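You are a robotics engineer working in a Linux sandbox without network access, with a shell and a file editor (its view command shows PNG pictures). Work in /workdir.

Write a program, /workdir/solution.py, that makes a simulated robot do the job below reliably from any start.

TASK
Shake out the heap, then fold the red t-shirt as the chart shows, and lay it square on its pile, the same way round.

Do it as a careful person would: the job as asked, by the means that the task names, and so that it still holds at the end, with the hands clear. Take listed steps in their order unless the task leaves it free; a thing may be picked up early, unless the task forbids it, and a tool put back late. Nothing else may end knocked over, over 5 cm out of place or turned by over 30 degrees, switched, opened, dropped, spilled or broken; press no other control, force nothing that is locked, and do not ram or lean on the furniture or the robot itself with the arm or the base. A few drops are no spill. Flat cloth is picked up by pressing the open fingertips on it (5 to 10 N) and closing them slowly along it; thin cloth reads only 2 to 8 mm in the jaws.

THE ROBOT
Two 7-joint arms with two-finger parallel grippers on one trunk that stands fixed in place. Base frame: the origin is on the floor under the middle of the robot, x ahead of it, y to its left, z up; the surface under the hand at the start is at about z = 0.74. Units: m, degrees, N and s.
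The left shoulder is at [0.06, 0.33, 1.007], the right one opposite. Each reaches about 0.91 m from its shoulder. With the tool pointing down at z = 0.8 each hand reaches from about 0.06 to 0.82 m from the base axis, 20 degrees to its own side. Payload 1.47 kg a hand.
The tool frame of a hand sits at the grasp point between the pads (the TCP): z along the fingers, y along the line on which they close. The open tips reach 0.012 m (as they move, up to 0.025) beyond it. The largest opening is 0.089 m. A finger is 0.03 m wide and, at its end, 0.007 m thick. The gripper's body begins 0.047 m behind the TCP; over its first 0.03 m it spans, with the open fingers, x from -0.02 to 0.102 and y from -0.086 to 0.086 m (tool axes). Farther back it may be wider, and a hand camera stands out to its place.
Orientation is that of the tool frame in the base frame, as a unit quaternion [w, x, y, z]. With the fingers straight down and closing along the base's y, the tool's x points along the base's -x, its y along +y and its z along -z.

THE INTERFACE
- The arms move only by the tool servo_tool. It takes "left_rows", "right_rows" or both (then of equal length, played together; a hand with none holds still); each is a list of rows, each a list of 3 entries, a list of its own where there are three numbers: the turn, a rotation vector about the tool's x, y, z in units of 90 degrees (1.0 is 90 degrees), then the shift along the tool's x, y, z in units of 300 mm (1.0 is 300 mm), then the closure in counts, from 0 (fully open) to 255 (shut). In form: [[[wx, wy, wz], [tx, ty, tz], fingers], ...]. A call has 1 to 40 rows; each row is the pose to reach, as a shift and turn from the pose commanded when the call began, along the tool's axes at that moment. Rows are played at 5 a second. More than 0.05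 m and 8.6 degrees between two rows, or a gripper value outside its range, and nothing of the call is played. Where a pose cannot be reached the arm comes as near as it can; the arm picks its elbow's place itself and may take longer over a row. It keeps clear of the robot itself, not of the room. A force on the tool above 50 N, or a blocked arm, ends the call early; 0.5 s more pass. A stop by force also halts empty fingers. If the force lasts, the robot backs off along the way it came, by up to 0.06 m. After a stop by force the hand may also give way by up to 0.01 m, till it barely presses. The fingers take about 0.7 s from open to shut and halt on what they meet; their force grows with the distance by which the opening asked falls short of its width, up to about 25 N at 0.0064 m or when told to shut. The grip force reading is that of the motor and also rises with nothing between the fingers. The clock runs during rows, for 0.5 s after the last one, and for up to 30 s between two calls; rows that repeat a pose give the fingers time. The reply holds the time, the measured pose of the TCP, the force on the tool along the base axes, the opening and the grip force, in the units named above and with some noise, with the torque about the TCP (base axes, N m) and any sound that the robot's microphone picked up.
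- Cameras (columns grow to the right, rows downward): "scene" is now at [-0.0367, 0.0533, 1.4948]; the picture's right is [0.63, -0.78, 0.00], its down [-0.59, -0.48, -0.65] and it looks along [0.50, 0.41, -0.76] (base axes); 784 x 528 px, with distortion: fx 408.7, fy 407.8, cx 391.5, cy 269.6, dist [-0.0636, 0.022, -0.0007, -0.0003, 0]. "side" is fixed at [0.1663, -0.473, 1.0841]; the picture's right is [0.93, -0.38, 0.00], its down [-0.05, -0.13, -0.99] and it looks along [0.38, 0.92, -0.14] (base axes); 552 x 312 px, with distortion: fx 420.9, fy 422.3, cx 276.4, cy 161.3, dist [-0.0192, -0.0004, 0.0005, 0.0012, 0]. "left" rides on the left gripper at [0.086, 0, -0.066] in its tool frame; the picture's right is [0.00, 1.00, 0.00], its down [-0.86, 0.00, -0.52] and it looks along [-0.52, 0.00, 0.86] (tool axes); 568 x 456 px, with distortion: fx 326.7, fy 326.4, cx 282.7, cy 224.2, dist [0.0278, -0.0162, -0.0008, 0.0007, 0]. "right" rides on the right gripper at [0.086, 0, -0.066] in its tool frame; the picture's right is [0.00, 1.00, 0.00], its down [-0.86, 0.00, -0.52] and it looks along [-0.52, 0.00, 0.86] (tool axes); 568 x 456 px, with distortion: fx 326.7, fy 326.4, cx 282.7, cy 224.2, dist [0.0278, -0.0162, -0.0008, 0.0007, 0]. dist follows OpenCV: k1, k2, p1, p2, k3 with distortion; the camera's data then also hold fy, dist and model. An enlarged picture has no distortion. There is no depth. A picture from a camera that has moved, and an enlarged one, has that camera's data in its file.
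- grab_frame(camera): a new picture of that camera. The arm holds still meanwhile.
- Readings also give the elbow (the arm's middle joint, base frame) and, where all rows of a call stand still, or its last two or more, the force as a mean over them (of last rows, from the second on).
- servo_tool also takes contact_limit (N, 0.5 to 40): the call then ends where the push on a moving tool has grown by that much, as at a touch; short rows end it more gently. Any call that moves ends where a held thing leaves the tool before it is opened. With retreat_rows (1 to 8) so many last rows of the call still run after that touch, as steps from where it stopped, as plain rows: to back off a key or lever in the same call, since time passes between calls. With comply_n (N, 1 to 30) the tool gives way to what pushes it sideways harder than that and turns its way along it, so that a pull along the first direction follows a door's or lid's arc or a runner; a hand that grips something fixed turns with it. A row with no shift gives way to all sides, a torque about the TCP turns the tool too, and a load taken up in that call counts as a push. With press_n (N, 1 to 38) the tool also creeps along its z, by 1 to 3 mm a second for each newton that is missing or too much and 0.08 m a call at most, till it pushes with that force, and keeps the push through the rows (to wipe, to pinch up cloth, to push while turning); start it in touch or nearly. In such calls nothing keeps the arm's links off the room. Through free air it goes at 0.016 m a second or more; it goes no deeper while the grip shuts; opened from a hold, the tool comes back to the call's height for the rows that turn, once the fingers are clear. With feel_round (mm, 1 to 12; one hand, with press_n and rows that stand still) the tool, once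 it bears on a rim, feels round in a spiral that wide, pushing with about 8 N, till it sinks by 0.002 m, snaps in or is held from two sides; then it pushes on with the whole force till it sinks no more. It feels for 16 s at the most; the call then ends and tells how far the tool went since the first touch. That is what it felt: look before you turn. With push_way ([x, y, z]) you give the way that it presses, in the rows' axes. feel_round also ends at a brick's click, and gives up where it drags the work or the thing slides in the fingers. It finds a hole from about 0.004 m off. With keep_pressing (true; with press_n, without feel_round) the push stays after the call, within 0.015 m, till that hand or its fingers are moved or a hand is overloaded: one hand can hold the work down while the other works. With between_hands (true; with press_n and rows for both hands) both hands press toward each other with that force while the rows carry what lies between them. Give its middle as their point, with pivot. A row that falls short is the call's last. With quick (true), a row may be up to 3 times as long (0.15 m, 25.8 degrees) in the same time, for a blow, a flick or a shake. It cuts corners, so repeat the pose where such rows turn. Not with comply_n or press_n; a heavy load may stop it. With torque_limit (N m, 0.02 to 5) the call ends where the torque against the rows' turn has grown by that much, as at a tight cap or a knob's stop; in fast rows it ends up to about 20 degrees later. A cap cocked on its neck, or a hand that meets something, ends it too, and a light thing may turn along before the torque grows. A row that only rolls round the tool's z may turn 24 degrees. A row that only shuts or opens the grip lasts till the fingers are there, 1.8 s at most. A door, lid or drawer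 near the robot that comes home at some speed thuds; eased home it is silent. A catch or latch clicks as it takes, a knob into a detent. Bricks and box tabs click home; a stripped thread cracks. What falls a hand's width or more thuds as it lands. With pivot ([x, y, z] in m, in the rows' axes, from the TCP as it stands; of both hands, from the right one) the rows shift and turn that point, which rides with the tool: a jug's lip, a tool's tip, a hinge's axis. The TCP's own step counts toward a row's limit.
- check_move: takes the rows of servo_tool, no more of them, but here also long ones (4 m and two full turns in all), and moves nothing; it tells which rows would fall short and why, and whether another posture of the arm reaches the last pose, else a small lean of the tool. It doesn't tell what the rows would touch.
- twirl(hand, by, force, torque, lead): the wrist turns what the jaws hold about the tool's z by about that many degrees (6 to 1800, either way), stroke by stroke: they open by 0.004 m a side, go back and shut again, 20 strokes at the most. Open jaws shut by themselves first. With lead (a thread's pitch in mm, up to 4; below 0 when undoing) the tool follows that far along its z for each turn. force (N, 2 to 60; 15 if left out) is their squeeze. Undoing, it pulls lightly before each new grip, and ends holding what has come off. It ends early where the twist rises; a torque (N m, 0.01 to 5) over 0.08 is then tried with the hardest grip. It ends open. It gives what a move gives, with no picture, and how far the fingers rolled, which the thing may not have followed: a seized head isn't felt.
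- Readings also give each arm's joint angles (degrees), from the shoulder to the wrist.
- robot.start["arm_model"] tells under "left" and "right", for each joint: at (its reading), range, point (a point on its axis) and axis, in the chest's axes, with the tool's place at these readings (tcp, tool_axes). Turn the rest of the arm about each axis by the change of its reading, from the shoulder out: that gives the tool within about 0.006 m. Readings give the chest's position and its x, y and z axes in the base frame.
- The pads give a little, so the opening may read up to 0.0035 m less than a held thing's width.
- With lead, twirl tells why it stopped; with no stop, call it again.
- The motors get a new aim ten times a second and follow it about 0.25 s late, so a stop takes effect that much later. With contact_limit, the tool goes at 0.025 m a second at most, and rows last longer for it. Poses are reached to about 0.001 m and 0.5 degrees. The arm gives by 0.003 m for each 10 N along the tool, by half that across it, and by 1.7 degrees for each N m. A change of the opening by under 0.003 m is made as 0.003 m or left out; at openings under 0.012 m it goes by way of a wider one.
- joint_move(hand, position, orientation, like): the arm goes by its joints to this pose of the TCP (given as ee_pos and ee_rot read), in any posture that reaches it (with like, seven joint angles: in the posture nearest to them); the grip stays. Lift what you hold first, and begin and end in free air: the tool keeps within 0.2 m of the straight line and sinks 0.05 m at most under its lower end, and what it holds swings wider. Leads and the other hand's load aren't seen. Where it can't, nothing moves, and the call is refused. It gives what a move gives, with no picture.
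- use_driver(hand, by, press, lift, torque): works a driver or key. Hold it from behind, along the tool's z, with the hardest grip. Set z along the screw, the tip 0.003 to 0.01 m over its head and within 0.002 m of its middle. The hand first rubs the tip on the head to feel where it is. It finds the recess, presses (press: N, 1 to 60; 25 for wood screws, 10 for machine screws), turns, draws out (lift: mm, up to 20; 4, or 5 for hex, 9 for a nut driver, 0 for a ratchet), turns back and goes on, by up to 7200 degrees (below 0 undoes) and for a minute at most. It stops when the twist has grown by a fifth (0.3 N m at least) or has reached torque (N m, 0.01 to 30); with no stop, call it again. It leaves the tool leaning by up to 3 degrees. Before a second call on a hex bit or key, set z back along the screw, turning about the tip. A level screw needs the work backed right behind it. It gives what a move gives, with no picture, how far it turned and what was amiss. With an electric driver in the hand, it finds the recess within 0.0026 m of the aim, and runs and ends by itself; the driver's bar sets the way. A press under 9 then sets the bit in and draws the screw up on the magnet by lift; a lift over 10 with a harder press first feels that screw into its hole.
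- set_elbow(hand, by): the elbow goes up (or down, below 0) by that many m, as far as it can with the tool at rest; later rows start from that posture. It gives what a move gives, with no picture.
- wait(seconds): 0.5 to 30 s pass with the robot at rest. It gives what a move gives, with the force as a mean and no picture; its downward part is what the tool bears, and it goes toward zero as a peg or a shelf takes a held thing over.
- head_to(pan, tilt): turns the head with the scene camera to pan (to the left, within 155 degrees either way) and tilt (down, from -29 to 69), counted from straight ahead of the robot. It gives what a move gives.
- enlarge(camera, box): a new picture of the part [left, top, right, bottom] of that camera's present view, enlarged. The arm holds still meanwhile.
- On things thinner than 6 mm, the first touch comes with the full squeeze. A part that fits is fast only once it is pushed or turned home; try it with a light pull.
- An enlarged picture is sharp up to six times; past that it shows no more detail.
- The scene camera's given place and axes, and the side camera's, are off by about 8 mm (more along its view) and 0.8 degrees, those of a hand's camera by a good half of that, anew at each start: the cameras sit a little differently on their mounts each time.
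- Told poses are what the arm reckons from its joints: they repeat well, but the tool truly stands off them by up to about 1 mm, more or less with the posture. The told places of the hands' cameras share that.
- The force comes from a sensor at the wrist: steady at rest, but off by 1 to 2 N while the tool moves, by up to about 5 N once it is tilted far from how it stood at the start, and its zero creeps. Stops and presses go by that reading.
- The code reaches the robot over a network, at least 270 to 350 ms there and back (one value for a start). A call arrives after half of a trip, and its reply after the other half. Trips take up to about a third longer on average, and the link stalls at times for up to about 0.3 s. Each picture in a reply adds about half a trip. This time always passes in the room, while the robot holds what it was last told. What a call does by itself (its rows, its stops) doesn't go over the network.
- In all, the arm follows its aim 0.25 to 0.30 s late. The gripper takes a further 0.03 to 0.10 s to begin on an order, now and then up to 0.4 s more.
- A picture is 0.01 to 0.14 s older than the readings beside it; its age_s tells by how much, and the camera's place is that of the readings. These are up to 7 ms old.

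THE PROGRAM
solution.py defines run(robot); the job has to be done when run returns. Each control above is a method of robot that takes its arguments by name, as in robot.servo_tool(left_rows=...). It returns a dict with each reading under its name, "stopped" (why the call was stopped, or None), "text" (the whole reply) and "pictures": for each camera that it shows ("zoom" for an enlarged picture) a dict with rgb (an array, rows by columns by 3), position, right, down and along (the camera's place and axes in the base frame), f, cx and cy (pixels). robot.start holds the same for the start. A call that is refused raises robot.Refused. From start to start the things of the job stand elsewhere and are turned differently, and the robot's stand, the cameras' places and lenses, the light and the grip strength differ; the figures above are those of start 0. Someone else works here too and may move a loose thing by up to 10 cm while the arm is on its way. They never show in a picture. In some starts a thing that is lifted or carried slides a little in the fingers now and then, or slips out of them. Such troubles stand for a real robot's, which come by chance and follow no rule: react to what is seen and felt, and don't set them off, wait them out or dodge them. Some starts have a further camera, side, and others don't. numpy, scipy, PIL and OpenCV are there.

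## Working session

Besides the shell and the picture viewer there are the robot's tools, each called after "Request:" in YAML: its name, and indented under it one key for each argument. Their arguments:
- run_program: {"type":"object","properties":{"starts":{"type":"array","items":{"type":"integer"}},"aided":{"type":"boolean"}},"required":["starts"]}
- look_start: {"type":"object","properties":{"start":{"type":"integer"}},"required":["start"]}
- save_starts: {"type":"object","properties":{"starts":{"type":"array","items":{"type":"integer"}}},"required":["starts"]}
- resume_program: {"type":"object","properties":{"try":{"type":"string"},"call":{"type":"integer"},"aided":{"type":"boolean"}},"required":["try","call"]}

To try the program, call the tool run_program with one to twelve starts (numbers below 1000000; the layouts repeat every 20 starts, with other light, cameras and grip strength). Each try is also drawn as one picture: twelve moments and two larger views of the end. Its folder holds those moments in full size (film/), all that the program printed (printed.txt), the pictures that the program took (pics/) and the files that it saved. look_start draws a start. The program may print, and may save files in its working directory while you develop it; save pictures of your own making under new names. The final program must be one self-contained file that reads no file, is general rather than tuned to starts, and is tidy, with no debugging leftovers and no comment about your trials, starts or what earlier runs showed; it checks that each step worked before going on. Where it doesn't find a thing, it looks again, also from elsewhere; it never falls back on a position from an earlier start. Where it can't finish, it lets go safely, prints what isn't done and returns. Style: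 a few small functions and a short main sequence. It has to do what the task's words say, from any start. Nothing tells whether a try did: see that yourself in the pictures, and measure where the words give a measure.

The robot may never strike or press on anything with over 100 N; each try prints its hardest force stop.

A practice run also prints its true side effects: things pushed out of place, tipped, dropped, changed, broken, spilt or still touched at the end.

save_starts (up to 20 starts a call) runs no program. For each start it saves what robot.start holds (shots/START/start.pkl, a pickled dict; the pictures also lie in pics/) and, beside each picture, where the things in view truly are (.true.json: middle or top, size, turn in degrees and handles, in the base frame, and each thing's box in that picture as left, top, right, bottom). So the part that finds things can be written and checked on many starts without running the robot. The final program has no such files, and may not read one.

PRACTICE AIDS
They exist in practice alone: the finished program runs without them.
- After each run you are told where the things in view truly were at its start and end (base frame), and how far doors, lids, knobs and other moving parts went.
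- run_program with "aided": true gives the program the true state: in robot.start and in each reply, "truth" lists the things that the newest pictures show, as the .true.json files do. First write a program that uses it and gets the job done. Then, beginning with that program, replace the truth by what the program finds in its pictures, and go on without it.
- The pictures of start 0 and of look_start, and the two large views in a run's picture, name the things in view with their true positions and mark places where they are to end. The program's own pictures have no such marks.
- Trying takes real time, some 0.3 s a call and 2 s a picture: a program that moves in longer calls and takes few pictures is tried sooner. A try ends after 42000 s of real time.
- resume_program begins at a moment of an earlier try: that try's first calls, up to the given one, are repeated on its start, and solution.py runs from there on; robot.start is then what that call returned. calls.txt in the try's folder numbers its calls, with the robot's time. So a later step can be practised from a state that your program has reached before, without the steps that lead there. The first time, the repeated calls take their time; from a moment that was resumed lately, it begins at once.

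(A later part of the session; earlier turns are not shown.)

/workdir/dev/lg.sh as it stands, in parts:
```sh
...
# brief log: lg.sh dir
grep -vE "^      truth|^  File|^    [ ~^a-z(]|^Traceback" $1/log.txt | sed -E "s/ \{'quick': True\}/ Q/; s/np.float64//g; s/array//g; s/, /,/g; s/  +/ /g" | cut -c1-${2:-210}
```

View /workdir/dev/m1.png

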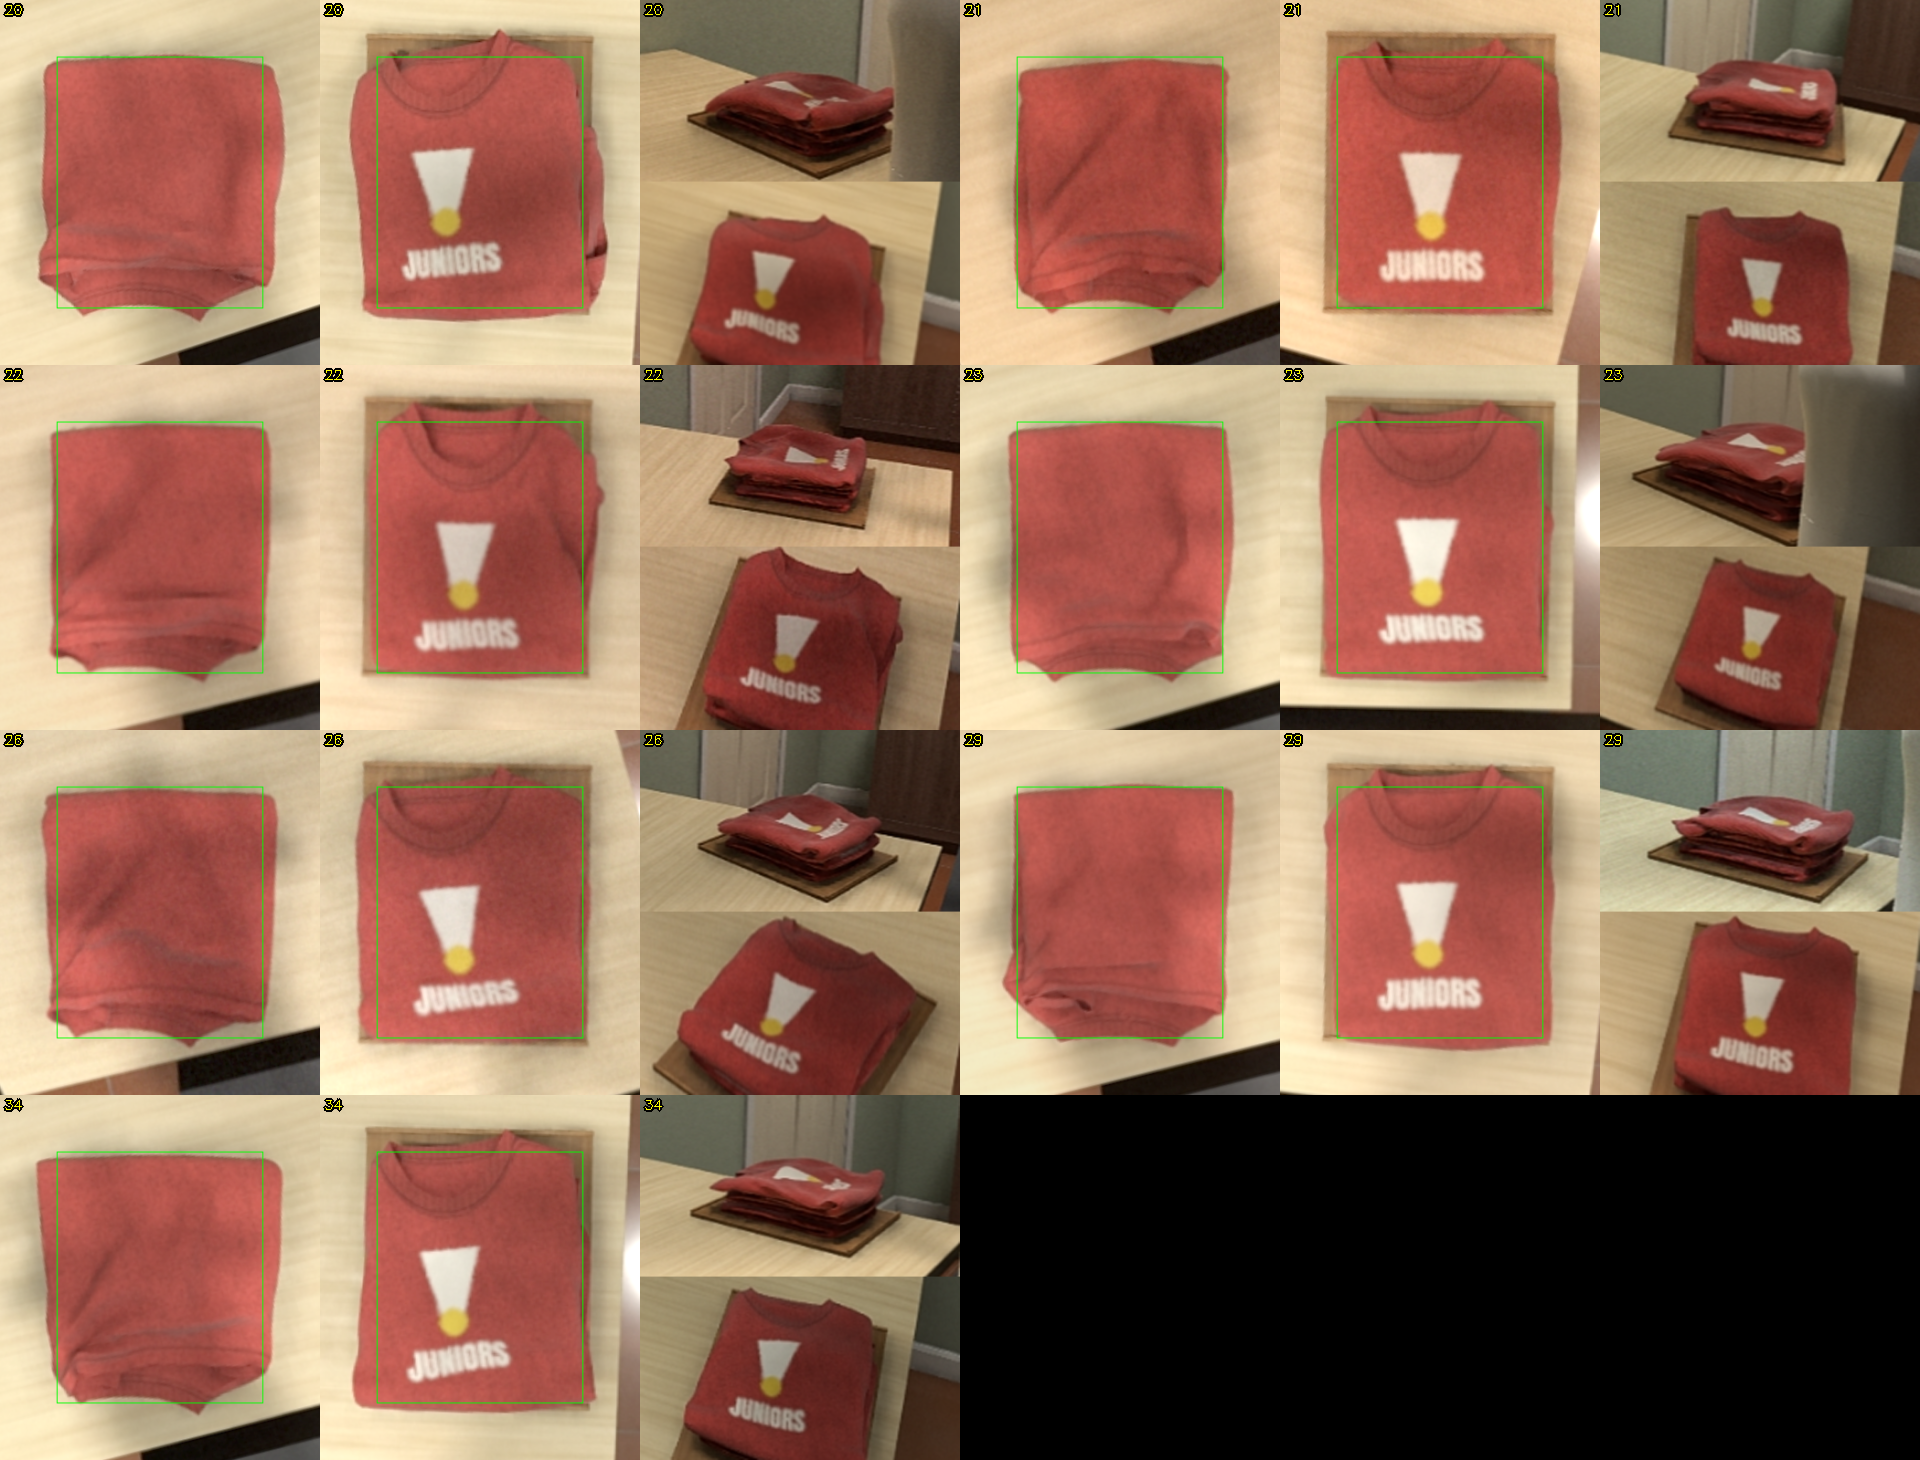

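```bash
cd /workdir; for s in 20 21 22 23 26 27 29 31 33 34; do echo "== $s"; grep -E "^STEP side|^fold_in|widths|^folded" runs/012_start$s/log.txt | sed -E "s/np.float64//g; s/array//g; s/, / /g; s/  +/ /g; s/Frame\(origin=//; s/([0-9]\.[0-9]{3})[0-9]+/\1/g; s/ ends.*//; s/widths//" | awk '/^ 1 /{printf "%s",$0; next} {print}' | cut -c1-170; done
```

```text
== 20
STEP side 1 ([0.235 0.472]) angle=(-18.490)) line 0.082
fold_in [0.118 0.179] [0.118 0.005]
  1 [84 81 80 79 80 82 85 87 87 88 85 85 87 86]
  -1 [118 176 223 233 200 149 149 149 149 149 150 149 149 148]
STEP side -1 ([0.232 0.473]) angle=(-18.407)) line 0.098
fold_in [ 0.118 -0.234] [0.118 0.016]
  1 [82 81 79 78 79 81 82 83 84 83 81 80 81 80]
  -1 [106 106 105 106 105 105 106 112 116 128 143 148 153 87]
fold_in [ 0.385 -0.152] [ 0.408 -0.082]
  1 [81 81 79 78 79 80 82 83 83 83 80 79 81 81]
  -1 [107 108 108 109 109 110 111 114 117 117 118 119 118 114]
folded ([0.436 0.393]) angle=(-18.415)) size [0.429 0.195] out [0.01 0.003] fill 0.989
folded ([0.34 0.425]) angle=(-18.415)) size [0.216 0.203] out [0.01 0.004] fill 0.974
== 21
STEP side 1 ([0.239 0.476]) angle=(-20.505)) line 0.082
fold_in [0.118 0.208] [ 0.118 -0.024]
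  1 [84 87 86 84 84 84 85 86 87 89 90 91 92 91]
  -1 [114 161 228 213 199 151 151 151 151 151 150 149 149 149]
STEP side -1 ([0.239 0.476]) angle=(-20.578)) line 0.095
fold_in [ 0.118 -0.213] [0.118 0.001]
  1 [82 85 86 84 82 82 83 83 83 84 84 84 84 84]
  -1 [97 95 97 98 98 97 96 101 106 109 113 119 124 127]
fold_in [ 0.402 -0.126] [ 0.409 -0.066]
  1 [81 85 85 84 82 82 82 83 84 84 84 84 84 84]
  -1 [96 96 96 99 98 98 97 99 97 96 92 88 87 86]
folded ([0.437 0.401]) angle=(-18.967)) size [0.428 0.18 ] out [0.009 0.004] fill 0.989
folded ([0.34 0.437]) angle=(-18.967)) size [0.209 0.181] out [0.007 0.002] fill 0.98
== 22
STEP side 1 ([0.233 0.49 ]) angle=(-18.719)) line 0.082
fold_in [0.118 0.216] [ 0.118 -0.032]
  1 [77 84 84 83 83 84 86 89 90 92 94 95 97 97]
  -1 [124 165 219 215 199 151 151 150 151 151 150 148 148 147]
STEP side -1 ([0.232 0.49 ]) angle=(-18.755)) line 0.096
fold_in [ 0.118 -0.216] [0.118 0.003]
  1 [79 86 85 82 81 81 82 82 83 83 84 84 84 83]
  -1 [94 94 95 95 96 96 99 102 104 106 122 141 152 85]
fold_in [ 0.372 -0.147] [ 0.407 -0.062]
  1 [81 86 86 83 81 82 82 83 83 83 83 83 84 83]
  -1 [95 94 95 96 97 98 99 100 100 101 101 101 100 98]
folded ([0.442 0.417]) angle=(-14.342)) size [0.428 0.182] out [0.011 0.002] fill 0.99
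folded ([0.342 0.441]) angle=(-13.342)) size [0.21 0.187] out [0.01 0.002] fill 0.982
== 23
STEP side 1 ([0.238 0.443]) angle=(-14.213)) line 0.082
fold_in [0.118 0.217] [ 0.11 -0.033]
  1 [90 91 91 91 92 95 98 100 101 102 103 104 105 108]
  -1 [122 179 224 223 201 149 148 149 149 149 150 150 150 147]
STEP side -1 ([0.241 0.442]) angle=(-16.938)) line 0.087
fold_in [ 0.118 -0.224] [0.11 0.029]
  1 [93 92 90 91 89 91 93 93 93 92 93 92 91 92]
  -1 [88 89 88 88 87 88 89 91 97 100 103 104 107 108]
fold_in [ 0.408 -0.107] [ 0.41 -0.046]
  1 [93 92 91 90 89 91 92 93 93 92 92 92 91 93]
  -1 [87 90 90 89 89 90 90 91 89 86 82 80 79 75]
folded ([0.45 0.387]) angle=(-13.513)) size [0.429 0.18 ] out [0.009 0.004] fill 0.991
folded ([0.348 0.409]) angle=(-16.013)) size [0.213 0.188] out [0.007 0.003] fill 0.982
== 26
STEP side 1 ([0.218 0.487]) angle=(-15.715)) line 0.082
fold_in [0.413 0.151] [0.415 0.042]
  1 [119 161 193 215 231 203 137 127 117 108 107 107 105 103]
  -1 [123 194 235 219 201 150 149 149 150 150 150 150 149 147]
fold_in [0.13 0.23] [ 0.13 -0.046]
  1 [85 88 91 93 94 97 99 102 106 108 107 106 104 102]
  -1 [124 196 235 219 201 149 149 149 149 150 150 149 149 147]
STEP side -1 ([0.221 0.48 ]) angle=(-16.845)) line 0.085
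fold_in [ 0.404 -0.147] [ 0.413 -0.049]
  1 [91 92 93 95 94 96 96 97 99 99 97 94 91 88]
  -1 [118 158 196 215 187 159 106 99 99 100 102 104 104 102]
fold_in [ 0.13 -0.201] [0.13 0.01]
  1 [90 92 93 95 95 96 96 97 99 98 96 94 91 88]
  -1 [86 84 81 84 89 94 96 97 99 100 102 104 101 98]
folded ([0.43 0.421]) angle=(-15.227)) size [0.429 0.193] out [0.01 0.004] fill 0.975
folded ([0.324 0.443]) angle=(-13.227)) size [0.208 0.195] out [0.011 0.004] fill 0.983
== 27
STEP side 1 ([0.232 0.504]) angle=(-18.356)) line 0.082
fold_in [0.118 0.185] [ 0.118 -0.001]
  1 [80 85 86 85 83 85 86 86 88 90 90 91 91 92]
  -1 [120 163 214 222 194 149 150 149 150 150 150 149 148 149]
STEP side -1 ([0.231 0.504]) angle=(-18.370)) line 0.094
fold_in [ 0.118 -0.223] [0.118 0.013]
  1 [81 87 87 85 83 84 84 84 85 85 85 85 85 85]
  -1 [93 90 95 96 98 99 102 106 111 114 118 139 149 92]
fold_in [ 0.378 -0.143] [ 0.408 -0.064]
  1 [83 88 88 85 83 84 83 83 84 84 85 85 84 86]
  -1 [92 92 96 98 99 100 101 104 105 106 106 105 105 103]
folded ([0.44 0.432]) angle=(-14.945)) size [0.429 0.187] out [0.012 0.005] fill 0.986
== 29
STEP side 1 ([0.231 0.43 ]) angle=(-13.965)) line 0.082
fold_in [0.118 0.211] [ 0.118 -0.027]
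  1 [82 85 84 84 84 84 85 83 83 88 89 93 96 97]
  -1 [118 159 228 211 198 150 152 152 151 150 150 148 147 143]
STEP side -1 ([0.23 0.43]) angle=(-14.001)) line 0.095
fold_in [ 0.118 -0.212] [0.118 0. ]
  1 [82 87 84 84 83 83 83 81 79 82 83 85 89 90]
  -1 [98 97 98 97 97 98 99 103 107 108 111 113 115 117]
fold_in [ 0.41 -0.116] [ 0.409 -0.065]
  1 [85 85 84 84 82 84 83 81 80 82 84 85 88 89]
  -1 [99 98 98 99 99 99 99 100 100 98 92 87 82 81]
folded ([0.437 0.379]) angle=(-13.562)) size [0.428 0.182] out [0.007 0.008] fill 0.978
folded ([0.337 0.406]) angle=(-14.062)) size [0.216 0.186] out [0.007 0.008] fill 0.974
== 31
STEP side 1 ([0.235 0.483]) angle=(-18.613)) line 0.082
fold_in [0.118 0.166] [0.118 0.018]
  1 [71 80 73 74 79 83 85 86 86 87 89 93 95 96]
  -1 [119 145 206 192 188 151 154 153 153 152 152 150 149 149]
STEP side -1 ([0.235 0.483]) angle=(-18.768)) line 0.1
fold_in [ 0.118 -0.192] [ 0.118 -0.028]
  1 [72 79 71 73 76 79 80 81 81 81 83 85 87 88]
  -1 [115 117 107 99 104 105 105 108 109 124 135 143 152 82]
fold_in [ 0.376 -0.147] [ 0.408 -0.08 ]
  1 [76 84 75 74 76 79 80 80 78 79 80 83 85 85]
  -1 [119 114 108 105 109 111 114 116 117 117 117 117 114 103]
folded ([0.438 0.404]) angle=(-16.097)) size [0.423 0.196] out [0.011 0.007] fill 0.975
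== 33
STEP side 1 ([0.233 0.51 ]) angle=(-17.688)) line 0.082
fold_in [0.118 0.208] [ 0.118 -0.024]
  1 [85 87 90 90 88 90 92 93 92 91 94 96 99 100]
  -1 [117 157 213 197 189 152 153 153 152 151 150 149 147 148]
STEP side -1 ([0.234 0.509]) angle=(-18.945)) line 0.091
fold_in [ 0.118 -0.198] [ 0.118 -0.005]
  1 [86 89 91 89 86 87 88 88 88 85 86 89 89 89]
  -1 [92 94 90 93 95 96 96 96 98 101 104 106 108 109]
folded ([0.433 0.44 ]) angle=(-18.807)) size [0.427 0.188] out [0.012 0.006] fill 0.979
== 34
STEP side 1 ([0.229 0.452]) angle=(-17.261)) line 0.082
fold_in [0.403 0.164] [0.416 0.042]
  1 [93 140 177 187 169 147 125 114 103 95 96 97 99 101]
  -1 [122 175 205 193 173 151 150 150 150 150 150 149 148 150]
fold_in [0.118 0.188] [ 0.118 -0.004]
  1 [69 74 77 77 85 90 93 94 96 97 98 98 99 101]
  -1 [119 175 205 193 173 151 150 150 149 150 150 149 149 150]
STEP side -1 ([0.231 0.454]) angle=(-17.665)) line 0.094
fold_in [ 0.411 -0.148] [ 0.415 -0.068]
  1 [81 83 84 83 88 90 91 90 89 88 86 85 84 84]
  -1 [128 168 193 178 155 129 124 118 113 114 114 114 113 111]
fold_in [ 0.118 -0.179] [ 0.118 -0.031]
  1 [80 83 84 83 90 91 91 90 89 89 86 85 84 84]
  -1 [95 96 97 97 100 103 106 108 111 112 110 108 107 107]
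folded ([0.442 0.38 ]) angle=(-14.137)) size [0.426 0.194] out [0.013 0.004] fill 0.977
folded ([0.338 0.402]) angle=(-14.137)) size [0.209 0.203] out [0.011 0.005] fill 0.965
```

```bash
cd /workdir && wc -l dev/p/*.py && cat dev/p/a_motion.py
```

```text
  166 dev/p/a_motion.py
  239 dev/p/b_sight.py
  426 dev/p/c_job.py
   16 dev/p/v.py
   28 dev/p/z_dev.py
  875 total
"""Shake out a heaped t-shirt, fold it as the chart shows and lay it on its pile."""
from collections import namedtuple

import cv2
import numpy as np
from scipy import ndimage, optimize
from scipy.spatial.transform import Rotation, Slerp

HANDS = ('left', 'right')
SIGN = {'left': 1, 'right': -1}
SHOULDER = {'left': np.array([0.06, 0.33, 1.007]), 'right': np.array([0.06, -0.33, 1.007])}
TABLE = 0.74
DOWN = Rotation.from_euler('x', 180, degrees=True)
WRIST, WRIST_REACH = 0.26, (0.24, 0.69)
GRIP_COUNTS = [255, 210, 170, 130, 80, 0]
GRIP_GAP = [0.0, 0.0155, 0.0296, 0.0435, 0.061, 0.089]
GRIP_TIP = [0.0245, 0.0253, 0.0249, 0.0237, 0.0208, 0.0122]

Pose = namedtuple('Pose', 'tip rot gap')


class Setback(Exception):
    """A step did not go as planned."""


def unit(angle):
    return np.array([np.cos(np.radians(angle)), np.sin(np.radians(angle))])


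def bearing(vector):
    return float(np.degrees(np.arctan2(vector[1], vector[0])))


def wrap(angle, period=360):
    return (angle + period / 2) % period - period / 2


def norm(vector):
    return np.linalg.norm(vector, axis=-1)


def leaning(toward, angle):
    """The turn that swings downward fingers by angle toward that bearing."""
    return Rotation.from_rotvec(np.r_[unit(toward - 90), 0] * angle, degrees=True)


def radial(hand, xy):
    return bearing(xy[:2] - SHOULDER[hand][:2])


def lean_needed(hand, tip, rot=DOWN):
    """How far the fingers must lean away from the shoulder (or toward it, below 0) for the wrist to reach."""
    leans = np.array(sorted(range(-30, 76), key=abs))
    wrists = tip - leaning(radial(hand, tip), leans[:, None]).apply(rot.apply([0, 0, WRIST]))
    reach = norm(wrists - SHOULDER[hand])
    return leans[np.argmin(np.abs(reach - np.clip(reach, *WRIST_REACH)))]


def pose(hand, xy, height, heading, gap=0.0, toward=0.0, lean=0.0):
    """Fingertips at height over the table, the camera's side at heading, leaning as asked and as reach needs."""
    tip = np.r_[xy, TABLE + height]
    rot = leaning(toward, lean) * Rotation.from_euler('z', heading, degrees=True) * DOWN
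    rot = leaning(radial(hand, tip), lean_needed(hand, tip, rot)) * rot
    across, along = np.abs(rot.as_matrix()[2, :2])
    return Pose(tip + [0, 0, 0.011 * across + (gap / 2 + 0.007) * along], rot, gap)


def above(hand, x, y, height, gap=0.0, lean=0.0):
    """An easy pose for the arm over that point, leaning to the left if asked."""
    xy = np.array([x, y])
    return pose(hand, xy, height, radial(hand, xy), gap, 90, lean)


def tcp(p):
    return p.tip - p.rot.apply([0, 0, np.interp(p.gap, GRIP_GAP, GRIP_TIP)])


def shifted(p, by, gap=None):
    return Pose(p.tip + by, p.rot, p.gap if gap is None else gap)


class Arms:
    """Plays paths given in the base frame and keeps track of the commanded poses."""

    def __init__(self, robot):
        self.robot, self.state = robot, robot.start
        self.at = {hand: Pose(None, None, GRIP_GAP[-1]) for hand in HANDS}
        self.resync(HANDS)

    def measured(self, hand):
        rot, gap = Rotation.from_quat(np.roll(self.state[hand + '_ee_rot'], -1)), self.at[hand].gap
        return Pose(self.state[hand + '_ee_pos'] + rot.apply([0, 0, np.interp(gap, GRIP_GAP, GRIP_TIP)]), rot, gap)

    def resync(self, hands):
        self.at.update({hand: self.measured(hand) for hand in hands})

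    def force(self, hand):
        return np.array(self.state[hand + '_ft_force'])

    def holds(self, hand):
        return self.at[hand].gap == 0 and 0.001 < self.state[hand + '_opening'] < 0.028

    def jump(self, hand, goal):
        """Goes to the goal by the joints, ending with the elbow up."""
        self.state = self.robot.joint_move(hand=hand, position=tcp(goal).tolist(), orientation=np.roll(goal.rot.as_quat(), 1).tolist(),
                                           like=[-20 * SIGN[hand], -20, 0, 100, 0, 80, 0])
        self.resync([hand])
        log('  jump', hand, self.state['time'], np.round(self.state[hand + '_joint angles']))  # DEV

    def raise_elbows(self):
        for hand in HANDS:
            if abs(self.state[hand + '_joint angles'][2]) > 30:
                try:
                    self.jump(hand, self.at[hand])
                except self.robot.Refused as why:
                    log('  jump refused', str(why)[:200])  # DEV
                    pass

    def steps(self, legs, speed):
        """Cuts legs ({hand: Pose}, optionally with 'speed' or 'rows') into rows of 0.2 s."""
        now = {hand: self.at[hand] for hand in HANDS if any(hand in leg for leg in legs)}
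        path = []
        for leg in legs:
            goal = {hand: leg.get(hand, now[hand]) for hand in now}
            length = max(max(norm(tcp(goal[h]) - tcp(now[h])), 0.34 * (goal[h].rot * now[h].rot.inv()).magnitude())
                         for h in now)
            count = max(leg.get('rows', 1), int(np.ceil(5 * length / leg.get('speed', speed))))
            turns = {h: Slerp([0, 1], Rotation.concatenate([now[h].rot, goal[h].rot])) for h in now}
            path += [{h: Pose(now[h].tip * (1 - t) + goal[h].tip * t, turns[h](t), now[h].gap * (1 - t) + goal[h].gap * t)
                      for h in now} for t in np.arange(1, count + 1) / count]
            now = goal
        return path

    def move(self, *legs, speed=0.22):
        path = self.steps(legs, speed)
        for first in range(0, len(path), 40):
            self.play(path[first:first + 40])

    def play(self, path):
        call = {}
        for hand in path[0]:
            poses = [self.at[hand]] + [step[hand] for step in path]
            back = poses[0].rot.inv()
            call[hand + '_rows'] = [[((back * p.rot).as_rotvec(degrees=True) / 90).tolist(),
                                     (back.apply(tcp(p) - tcp(poses[0])) / 0.3).tolist(),
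                                     round(float(np.interp(p.gap, GRIP_GAP, GRIP_COUNTS)))] for p in poses[1:]]
            if any(norm(tcp(a) - tcp(b)) > 0.0495 or (a.rot * b.rot.inv()).magnitude() > 0.148 for a, b in zip(poses, poses[1:])):
                call['quick'] = True
        self.state = self.robot.servo_tool(**call)
        self.at.update(path[-1])
        astray = max(norm(self.measured(hand).tip - self.at[hand].tip) for hand in path[0]) > 0.025
        note(self, path, call, astray)  # DEV
        self.resync([hand for hand in path[0] if self.state['stopped'] or astray or self.at[hand].tip[2] > TABLE + 0.1])
        if self.state['stopped'] or astray:
            raise Setback(self.state['stopped'] or 'a move fell short')

    def feel_down(self, poses):
        """Lowers the hands from these poses in small steps till each bears on something; gives poses that press with about 8 N."""
        free = {hand: self.force(hand)[2] for hand in poses}
        for _ in range(16):
            self.move({**poses, 'rows': 2})
            push = {hand: self.force(hand)[2] - free[hand] for hand in poses}
            poses = {hand: shifted(p, [0, 0, np.clip((push[hand] - 8) / 3000, -0.0025, 0.006)]) for hand, p in poses.items()}
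            if min(push.values()) > 1.5:
                return poses
        raise Setback('nothing is felt under the fingers')
```

```bash
cd /workdir && cat dev/p/b_sight.py
```

```text
# ---------------------------------------------------------------- seeing

CELL = 0.002
PLAN = np.dstack(np.meshgrid(np.arange(0.12, 0.86, CELL), np.arange(-0.2, 1.0, CELL), indexing='ij'))
CAMERA = np.array([0.086, 0.0, -0.09])
FOLDED = np.array([0.22, 0.18])
# Half the shirt's outline, as (down from the collar, out from the middle).
NECK, SHOULDER_END, CUFF_TOP, CUFF_FOOT, ARMPIT, HEM = HALF_OUTLINE = np.array(
    [(0.0, 0.047), (0.035, 0.125), (0.105, 0.228), (0.188, 0.176), (0.168, 0.15), (0.425, 0.15)])
OUTLINE = np.vstack([[(0.014, 0.0)], HALF_OUTLINE, HALF_OUTLINE[::-1] * [1, -1]])


class Frame(namedtuple('Frame', 'origin angle')):
    """A place and direction on the table; its own points are (along, to the left)."""

    def world(self, points):
        return self.origin + np.asarray(points) @ [unit(self.angle), unit(self.angle + 90)]

    def own(self, points):
        return (points - self.origin) @ np.transpose([unit(self.angle), unit(self.angle + 90)])


def project(picture, points, skew=(0.0, 0.0)):
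    """Pixels of base-frame points; skew is the error of the camera's aim."""
    local = (points - picture['position']) @ np.transpose([picture['right'], picture['down'], picture['along']])
    local = local @ Rotation.from_rotvec([*skew, 0]).as_matrix()
    flat = np.clip(local[..., :2] / np.maximum(local[..., 2:], 1e-3), -1.5, 1.5)
    k1, k2 = picture.get('dist', (0, 0))[:2]
    r2 = np.sum(flat ** 2, -1, keepdims=True)
    return flat * (1 + k1 * r2 + k2 * r2 ** 2) * [picture['f'], picture.get('fy', picture['f'])] + [picture['cx'], picture['cy']]


def rectify(picture, points, skew=(0.0, 0.0)):
    pixels = project(picture, points, skew).astype(np.float32)
    return cv2.remap(picture['rgb'], pixels, None, cv2.INTER_LINEAR)


def cloth_and_print(image):
    """Masks of the red cloth (with what it encloses) and of the light print on it."""
    r, g, b = np.moveaxis(cv2.GaussianBlur(image.astype(np.float32), (0, 0), 0.6), -1, 0)
    red = ndimage.binary_opening((r > 1.9 * g + 3) & (g < 1.45 * b + 6))
    cloth = ndimage.binary_fill_holes(ndimage.binary_closing(red))
    return cloth, cloth & (g > 0.6 * r) & (b > 0.6 * r)


def pieces(mask):
    labels, count = ndimage.label(mask)
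    return [labels == k for k in range(1, count + 1) if np.sum(labels == k) * CELL ** 2 > 0.004]


def border(mask):
    """The outer edge of a mask as points on the table, anticlockwise."""
    cells = max(cv2.findContours(mask.astype(np.uint8), cv2.RETR_EXTERNAL, cv2.CHAIN_APPROX_NONE)[0], key=len)[:, 0]
    return ndimage.gaussian_filter1d(PLAN[cells[:, 1], cells[:, 0]], 1.0, axis=0, mode='wrap')


def area_of(polygon):
    cells = (polygon - PLAN[0, 0])[:, ::-1] / CELL
    return cv2.fillPoly(np.zeros(PLAN.shape[:2], np.uint8), [np.round(cells * 16).astype(np.int32)], 1, shift=4) > 0


def depth(mask):
    """Signed distance from the mask's edge, above 0 inside."""
    return CELL * (ndimage.distance_transform_edt(mask) - ndimage.distance_transform_edt(~mask))


def sample(field, points):
    return ndimage.map_coordinates(field, ((points - PLAN[0, 0]) / CELL).T, order=1, mode='nearest')


def along(polygon, step=0.006):
    return np.vstack([np.linspace(a, b, max(int(norm(b - a) / step), 1), endpoint=False)
                      for a, b in zip(polygon, np.roll(polygon, -1, 0))])


def fit_outline(mask, points, guess):
    """The frame in which these points of the outline best follow the mask's edge."""
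    field = depth(mask)
    best = optimize.least_squares(lambda p: sample(field, Frame(p[:2], p[2]).world(points)), [*guess.origin, guess.angle],
                                  x_scale=[1, 1, 300], loss='cauchy', f_scale=0.004, diff_step=1e-3).x
    return Frame(best[:2], best[2])


def edge_from(mask, frame, point, way):
    """Where the cloth ends when going that way from the point, all in the frame's own terms."""
    ray = point + np.arange(0, 0.5, 0.001)[:, None] * unit(way)
    inside = ray[sample(mask * 1.0, frame.world(ray)) > 0.5]
    if not len(inside):
        raise Setback('the shirt is not where it was laid')
    return inside[-1]


def corners(edge, arm=18):
    """Indices of the edge's convex corners, and the angle at every point."""
    ahead, behind = np.roll(edge, -arm, 0) - edge, np.roll(edge, arm, 0) - edge
    angle = np.degrees(np.arctan2(behind[:, 1], behind[:, 0]) - np.arctan2(ahead[:, 1], ahead[:, 0])) % 360
    return np.flatnonzero((angle == ndimage.minimum_filter1d(angle, arm, mode='wrap')) & (angle < 135)), angle


def find_hem(edge):
    """The two square corners with a straight edge of the hem's length between them, if they show."""
    best, found = 1.3, None
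    indices = corners(edge)[0]
    for i in indices:
        ring = np.roll(edge, -i, 0)
        for j in (indices - i) % len(edge):
            if not 0.2 < norm(ring[j] - ring[0]) < 0.33 or j > len(edge) / 2:
                continue
            own = Frame(ring[0], bearing(ring[j] - ring[0])).own(ring)
            slants = [bearing(own[-k]) - 90 for k in (25, 55)] + [bearing(own[(j + k) % len(own)] - own[j]) - 90 for k in (25, 55)]
            misfit = abs(own[j, 0] - 2 * HEM[1]) / 0.06 + np.abs(own[:j, 1]).max() / 0.04 + np.abs(slants).sum() / 80
            if misfit < best:
                best, found = misfit, (ring[0], ring[j])
    log('  hem misfit', round(best, 2), found)  # DEV
    return found


def find_ends(edge, toward=None):
    """The two corners that lie farthest apart, or the one farthest toward that bearing and the one farthest from it."""
    sharpness = np.clip(135 - corners(edge)[1], 0, 60) * 0.0004
    score = norm(edge[:, None] - edge) + sharpness
    first = np.argmax(sharpness + (score.max(1) if toward is None else edge @ unit(toward)))
    return edge[[first, np.argmax(score[first])]]


def find_cuffs(edge, hem):
    """The outermost point on either side, away from the hem."""
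    own = Frame(hem[0], bearing(hem[1] - hem[0])).own(edge)
    return edge[[np.argmax(own[:, 0] * side + (own[:, 1] > 0.17)) for side in (-1, 1)]]


def rectangle(frame, size):
    return frame.world(np.array([(1, 1), (-1, 1), (-1, -1), (1, -1)]) * size / 2)


def square_up(mask, angle):
    """Middle frame and size of the smallest rectangle, lying about that way, that holds all but the mask's fringes."""
    def box(frame):
        low, high = np.percentile(frame.own(PLAN[mask]), [1, 99], axis=0)
        return Frame(frame.world((low + high) / 2), frame.angle), (high - low) / 0.98

    return min((box(Frame(np.zeros(2), angle + turn)) for turn in np.arange(-10, 10.1, 0.5)), key=lambda found: np.prod(found[1]))


class Pile(namedtuple('Pile', 'frame size height')):
    """The top shirt of the pile; the frame points to its collar."""

    def clearance(self):
        return -depth(area_of(rectangle(self.frame, self.size)))


def find_ball(image, area):
    """The middle of the print's yellow ball within that area, or None."""
    g, b = np.moveaxis(cv2.GaussianBlur(image.astype(np.float32), (0, 0), 1.0), -1, 0)[1:]
    yellow = (g - b) * ndimage.binary_erosion(area, iterations=7)
    peak = np.unravel_index(np.argmax(yellow), yellow.shape)
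    ball = (yellow > 0.6 * yellow[peak]) & (norm(PLAN - PLAN[peak]) < 0.025)
    return PLAN[ball].mean(0) if g[peak] > 1.6 * b[peak] + 10 and 20 < ball.sum() < 200 else None


def folded_shirt(image):
    """Frame (toward the collar), size and print's ball of a neat folded shirt lying face up, or None."""
    for piece in pieces(cloth_and_print(image)[0]):
        hull = cv2.convexHull(border(piece).astype(np.float32))[:, 0]
        centre, size, angle = cv2.minAreaRect(hull)
        size, angle = (size, angle) if size[0] > size[1] else (size[::-1], angle + 90)
        ball = find_ball(image, area_of(hull))
        if ball is not None and np.abs(size - FOLDED).max() < 0.04 and cv2.contourArea(hull) > 0.87 * np.prod(size):
            angle += 180 * ((ball - centre) @ unit(angle) > 0)
            return Frame(np.array(centre), wrap(angle)), np.array(size), ball
    return None


class Eyes:
    """Looks down with the left hand's camera."""

    def __init__(self, arms):
        self.arms, self.skew, self.pile, self.image = arms, (0.0, 0.0), None, None

    def plan(self, picture, height):
        return rectify(picture, np.dstack([PLAN, np.full(PLAN.shape[:2], TABLE + height)]), self.skew)

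    def viewpoint(self, xy, height=0.56, heading=0.0):
        view = pose('left', xy, height, heading, GRIP_GAP[-1], heading, 25)
        return pose('left', xy - view.rot.apply(CAMERA)[:2] + 0.05 * unit(heading), height - 0.11, heading, GRIP_GAP[-1], heading, 25)

    def picture(self, view, *first):
        self.arms.move(*first, {'left': view, 'right': PARKED, 'speed': 0.55}, {'rows': 2})
        reply = self.arms.robot.grab_frame(camera='left')
        log('PIC'); truth_of(reply)  # DEV
        return reply['pictures']['left']

    def find_pile(self):
        for xy in ((0.4, 0.2), (0.4, 0.0), (0.5, 0.55)):
            first = self.picture(self.viewpoint(np.array(xy), 0.62))
            seen = folded_shirt(self.plan(first, 0.05))
            if seen:
                break
        else:
            raise Setback('the pile is not to be seen')
        middle = seen[0].origin
        pictures = [first] + [self.picture(self.viewpoint(middle, 0.55, radial('left', middle) + turn)) for turn in (-50, 80)]
        found = [folded_shirt(self.plan(picture, 0.05)) for picture in pictures]
        if None in found:
            raise Setback('the pile is not to be seen')
        pixels = [project(picture, np.r_[shirt[2], TABLE + 0.05], self.skew) for picture, shirt in zip(pictures, found)]
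        solved = optimize.least_squares(
            lambda p: np.ravel([project(picture, p[:3], p[3:]) - pixel for picture, pixel in zip(pictures, pixels)]),
            [*middle, TABLE + 0.05, 0, 0]).x
        self.skew, height = solved[3:], solved[2] - TABLE
        self.pile = Pile(*folded_shirt(self.plan(pictures[-1], height))[:2], height)
        log('pile', self.pile, 'skew', self.skew)  # DEV

    def shirt(self, xy=(0.42, 0.46), height=0.62, level=0.005):
        """The mask of the loose shirt on the table."""
        off_pile = self.pile.clearance()
        for place in (xy, (0.44, 0.75), (0.44, 0.15)):
            self.image = self.plan(self.picture(self.viewpoint(np.array(place), height)), level)
            cloth = cloth_and_print(self.image)[0]
            found = [piece for piece in pieces(cloth & (off_pile > 0.012) & ~self.shadow()) if (off_pile[piece] > 0.08).any()]
            if found:
                self.arms.raise_elbows()
                return max(found, key=lambda piece: np.sum(off_pile[piece]))
        raise Setback('the shirt is not to be seen')

    def face_up(self, mask):
        return find_ball(self.image, depth(depth(mask) > -0.03) > 0.03) is not None

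    def shadow(self):
        """The part of the table that the pile hides from the camera."""
        view = self.arms.at['left']
        eye = view.tip + view.rot.apply(CAMERA)
        top = rectangle(self.pile.frame, self.pile.size + 0.024)
        return area_of(eye[:2] + (top - eye[:2]) / (1 - self.pile.height / (eye[2] - TABLE)))


PARKED = pose('right', np.array([0.4, -0.22]), 0.33, 20, GRIP_GAP[-1])
```

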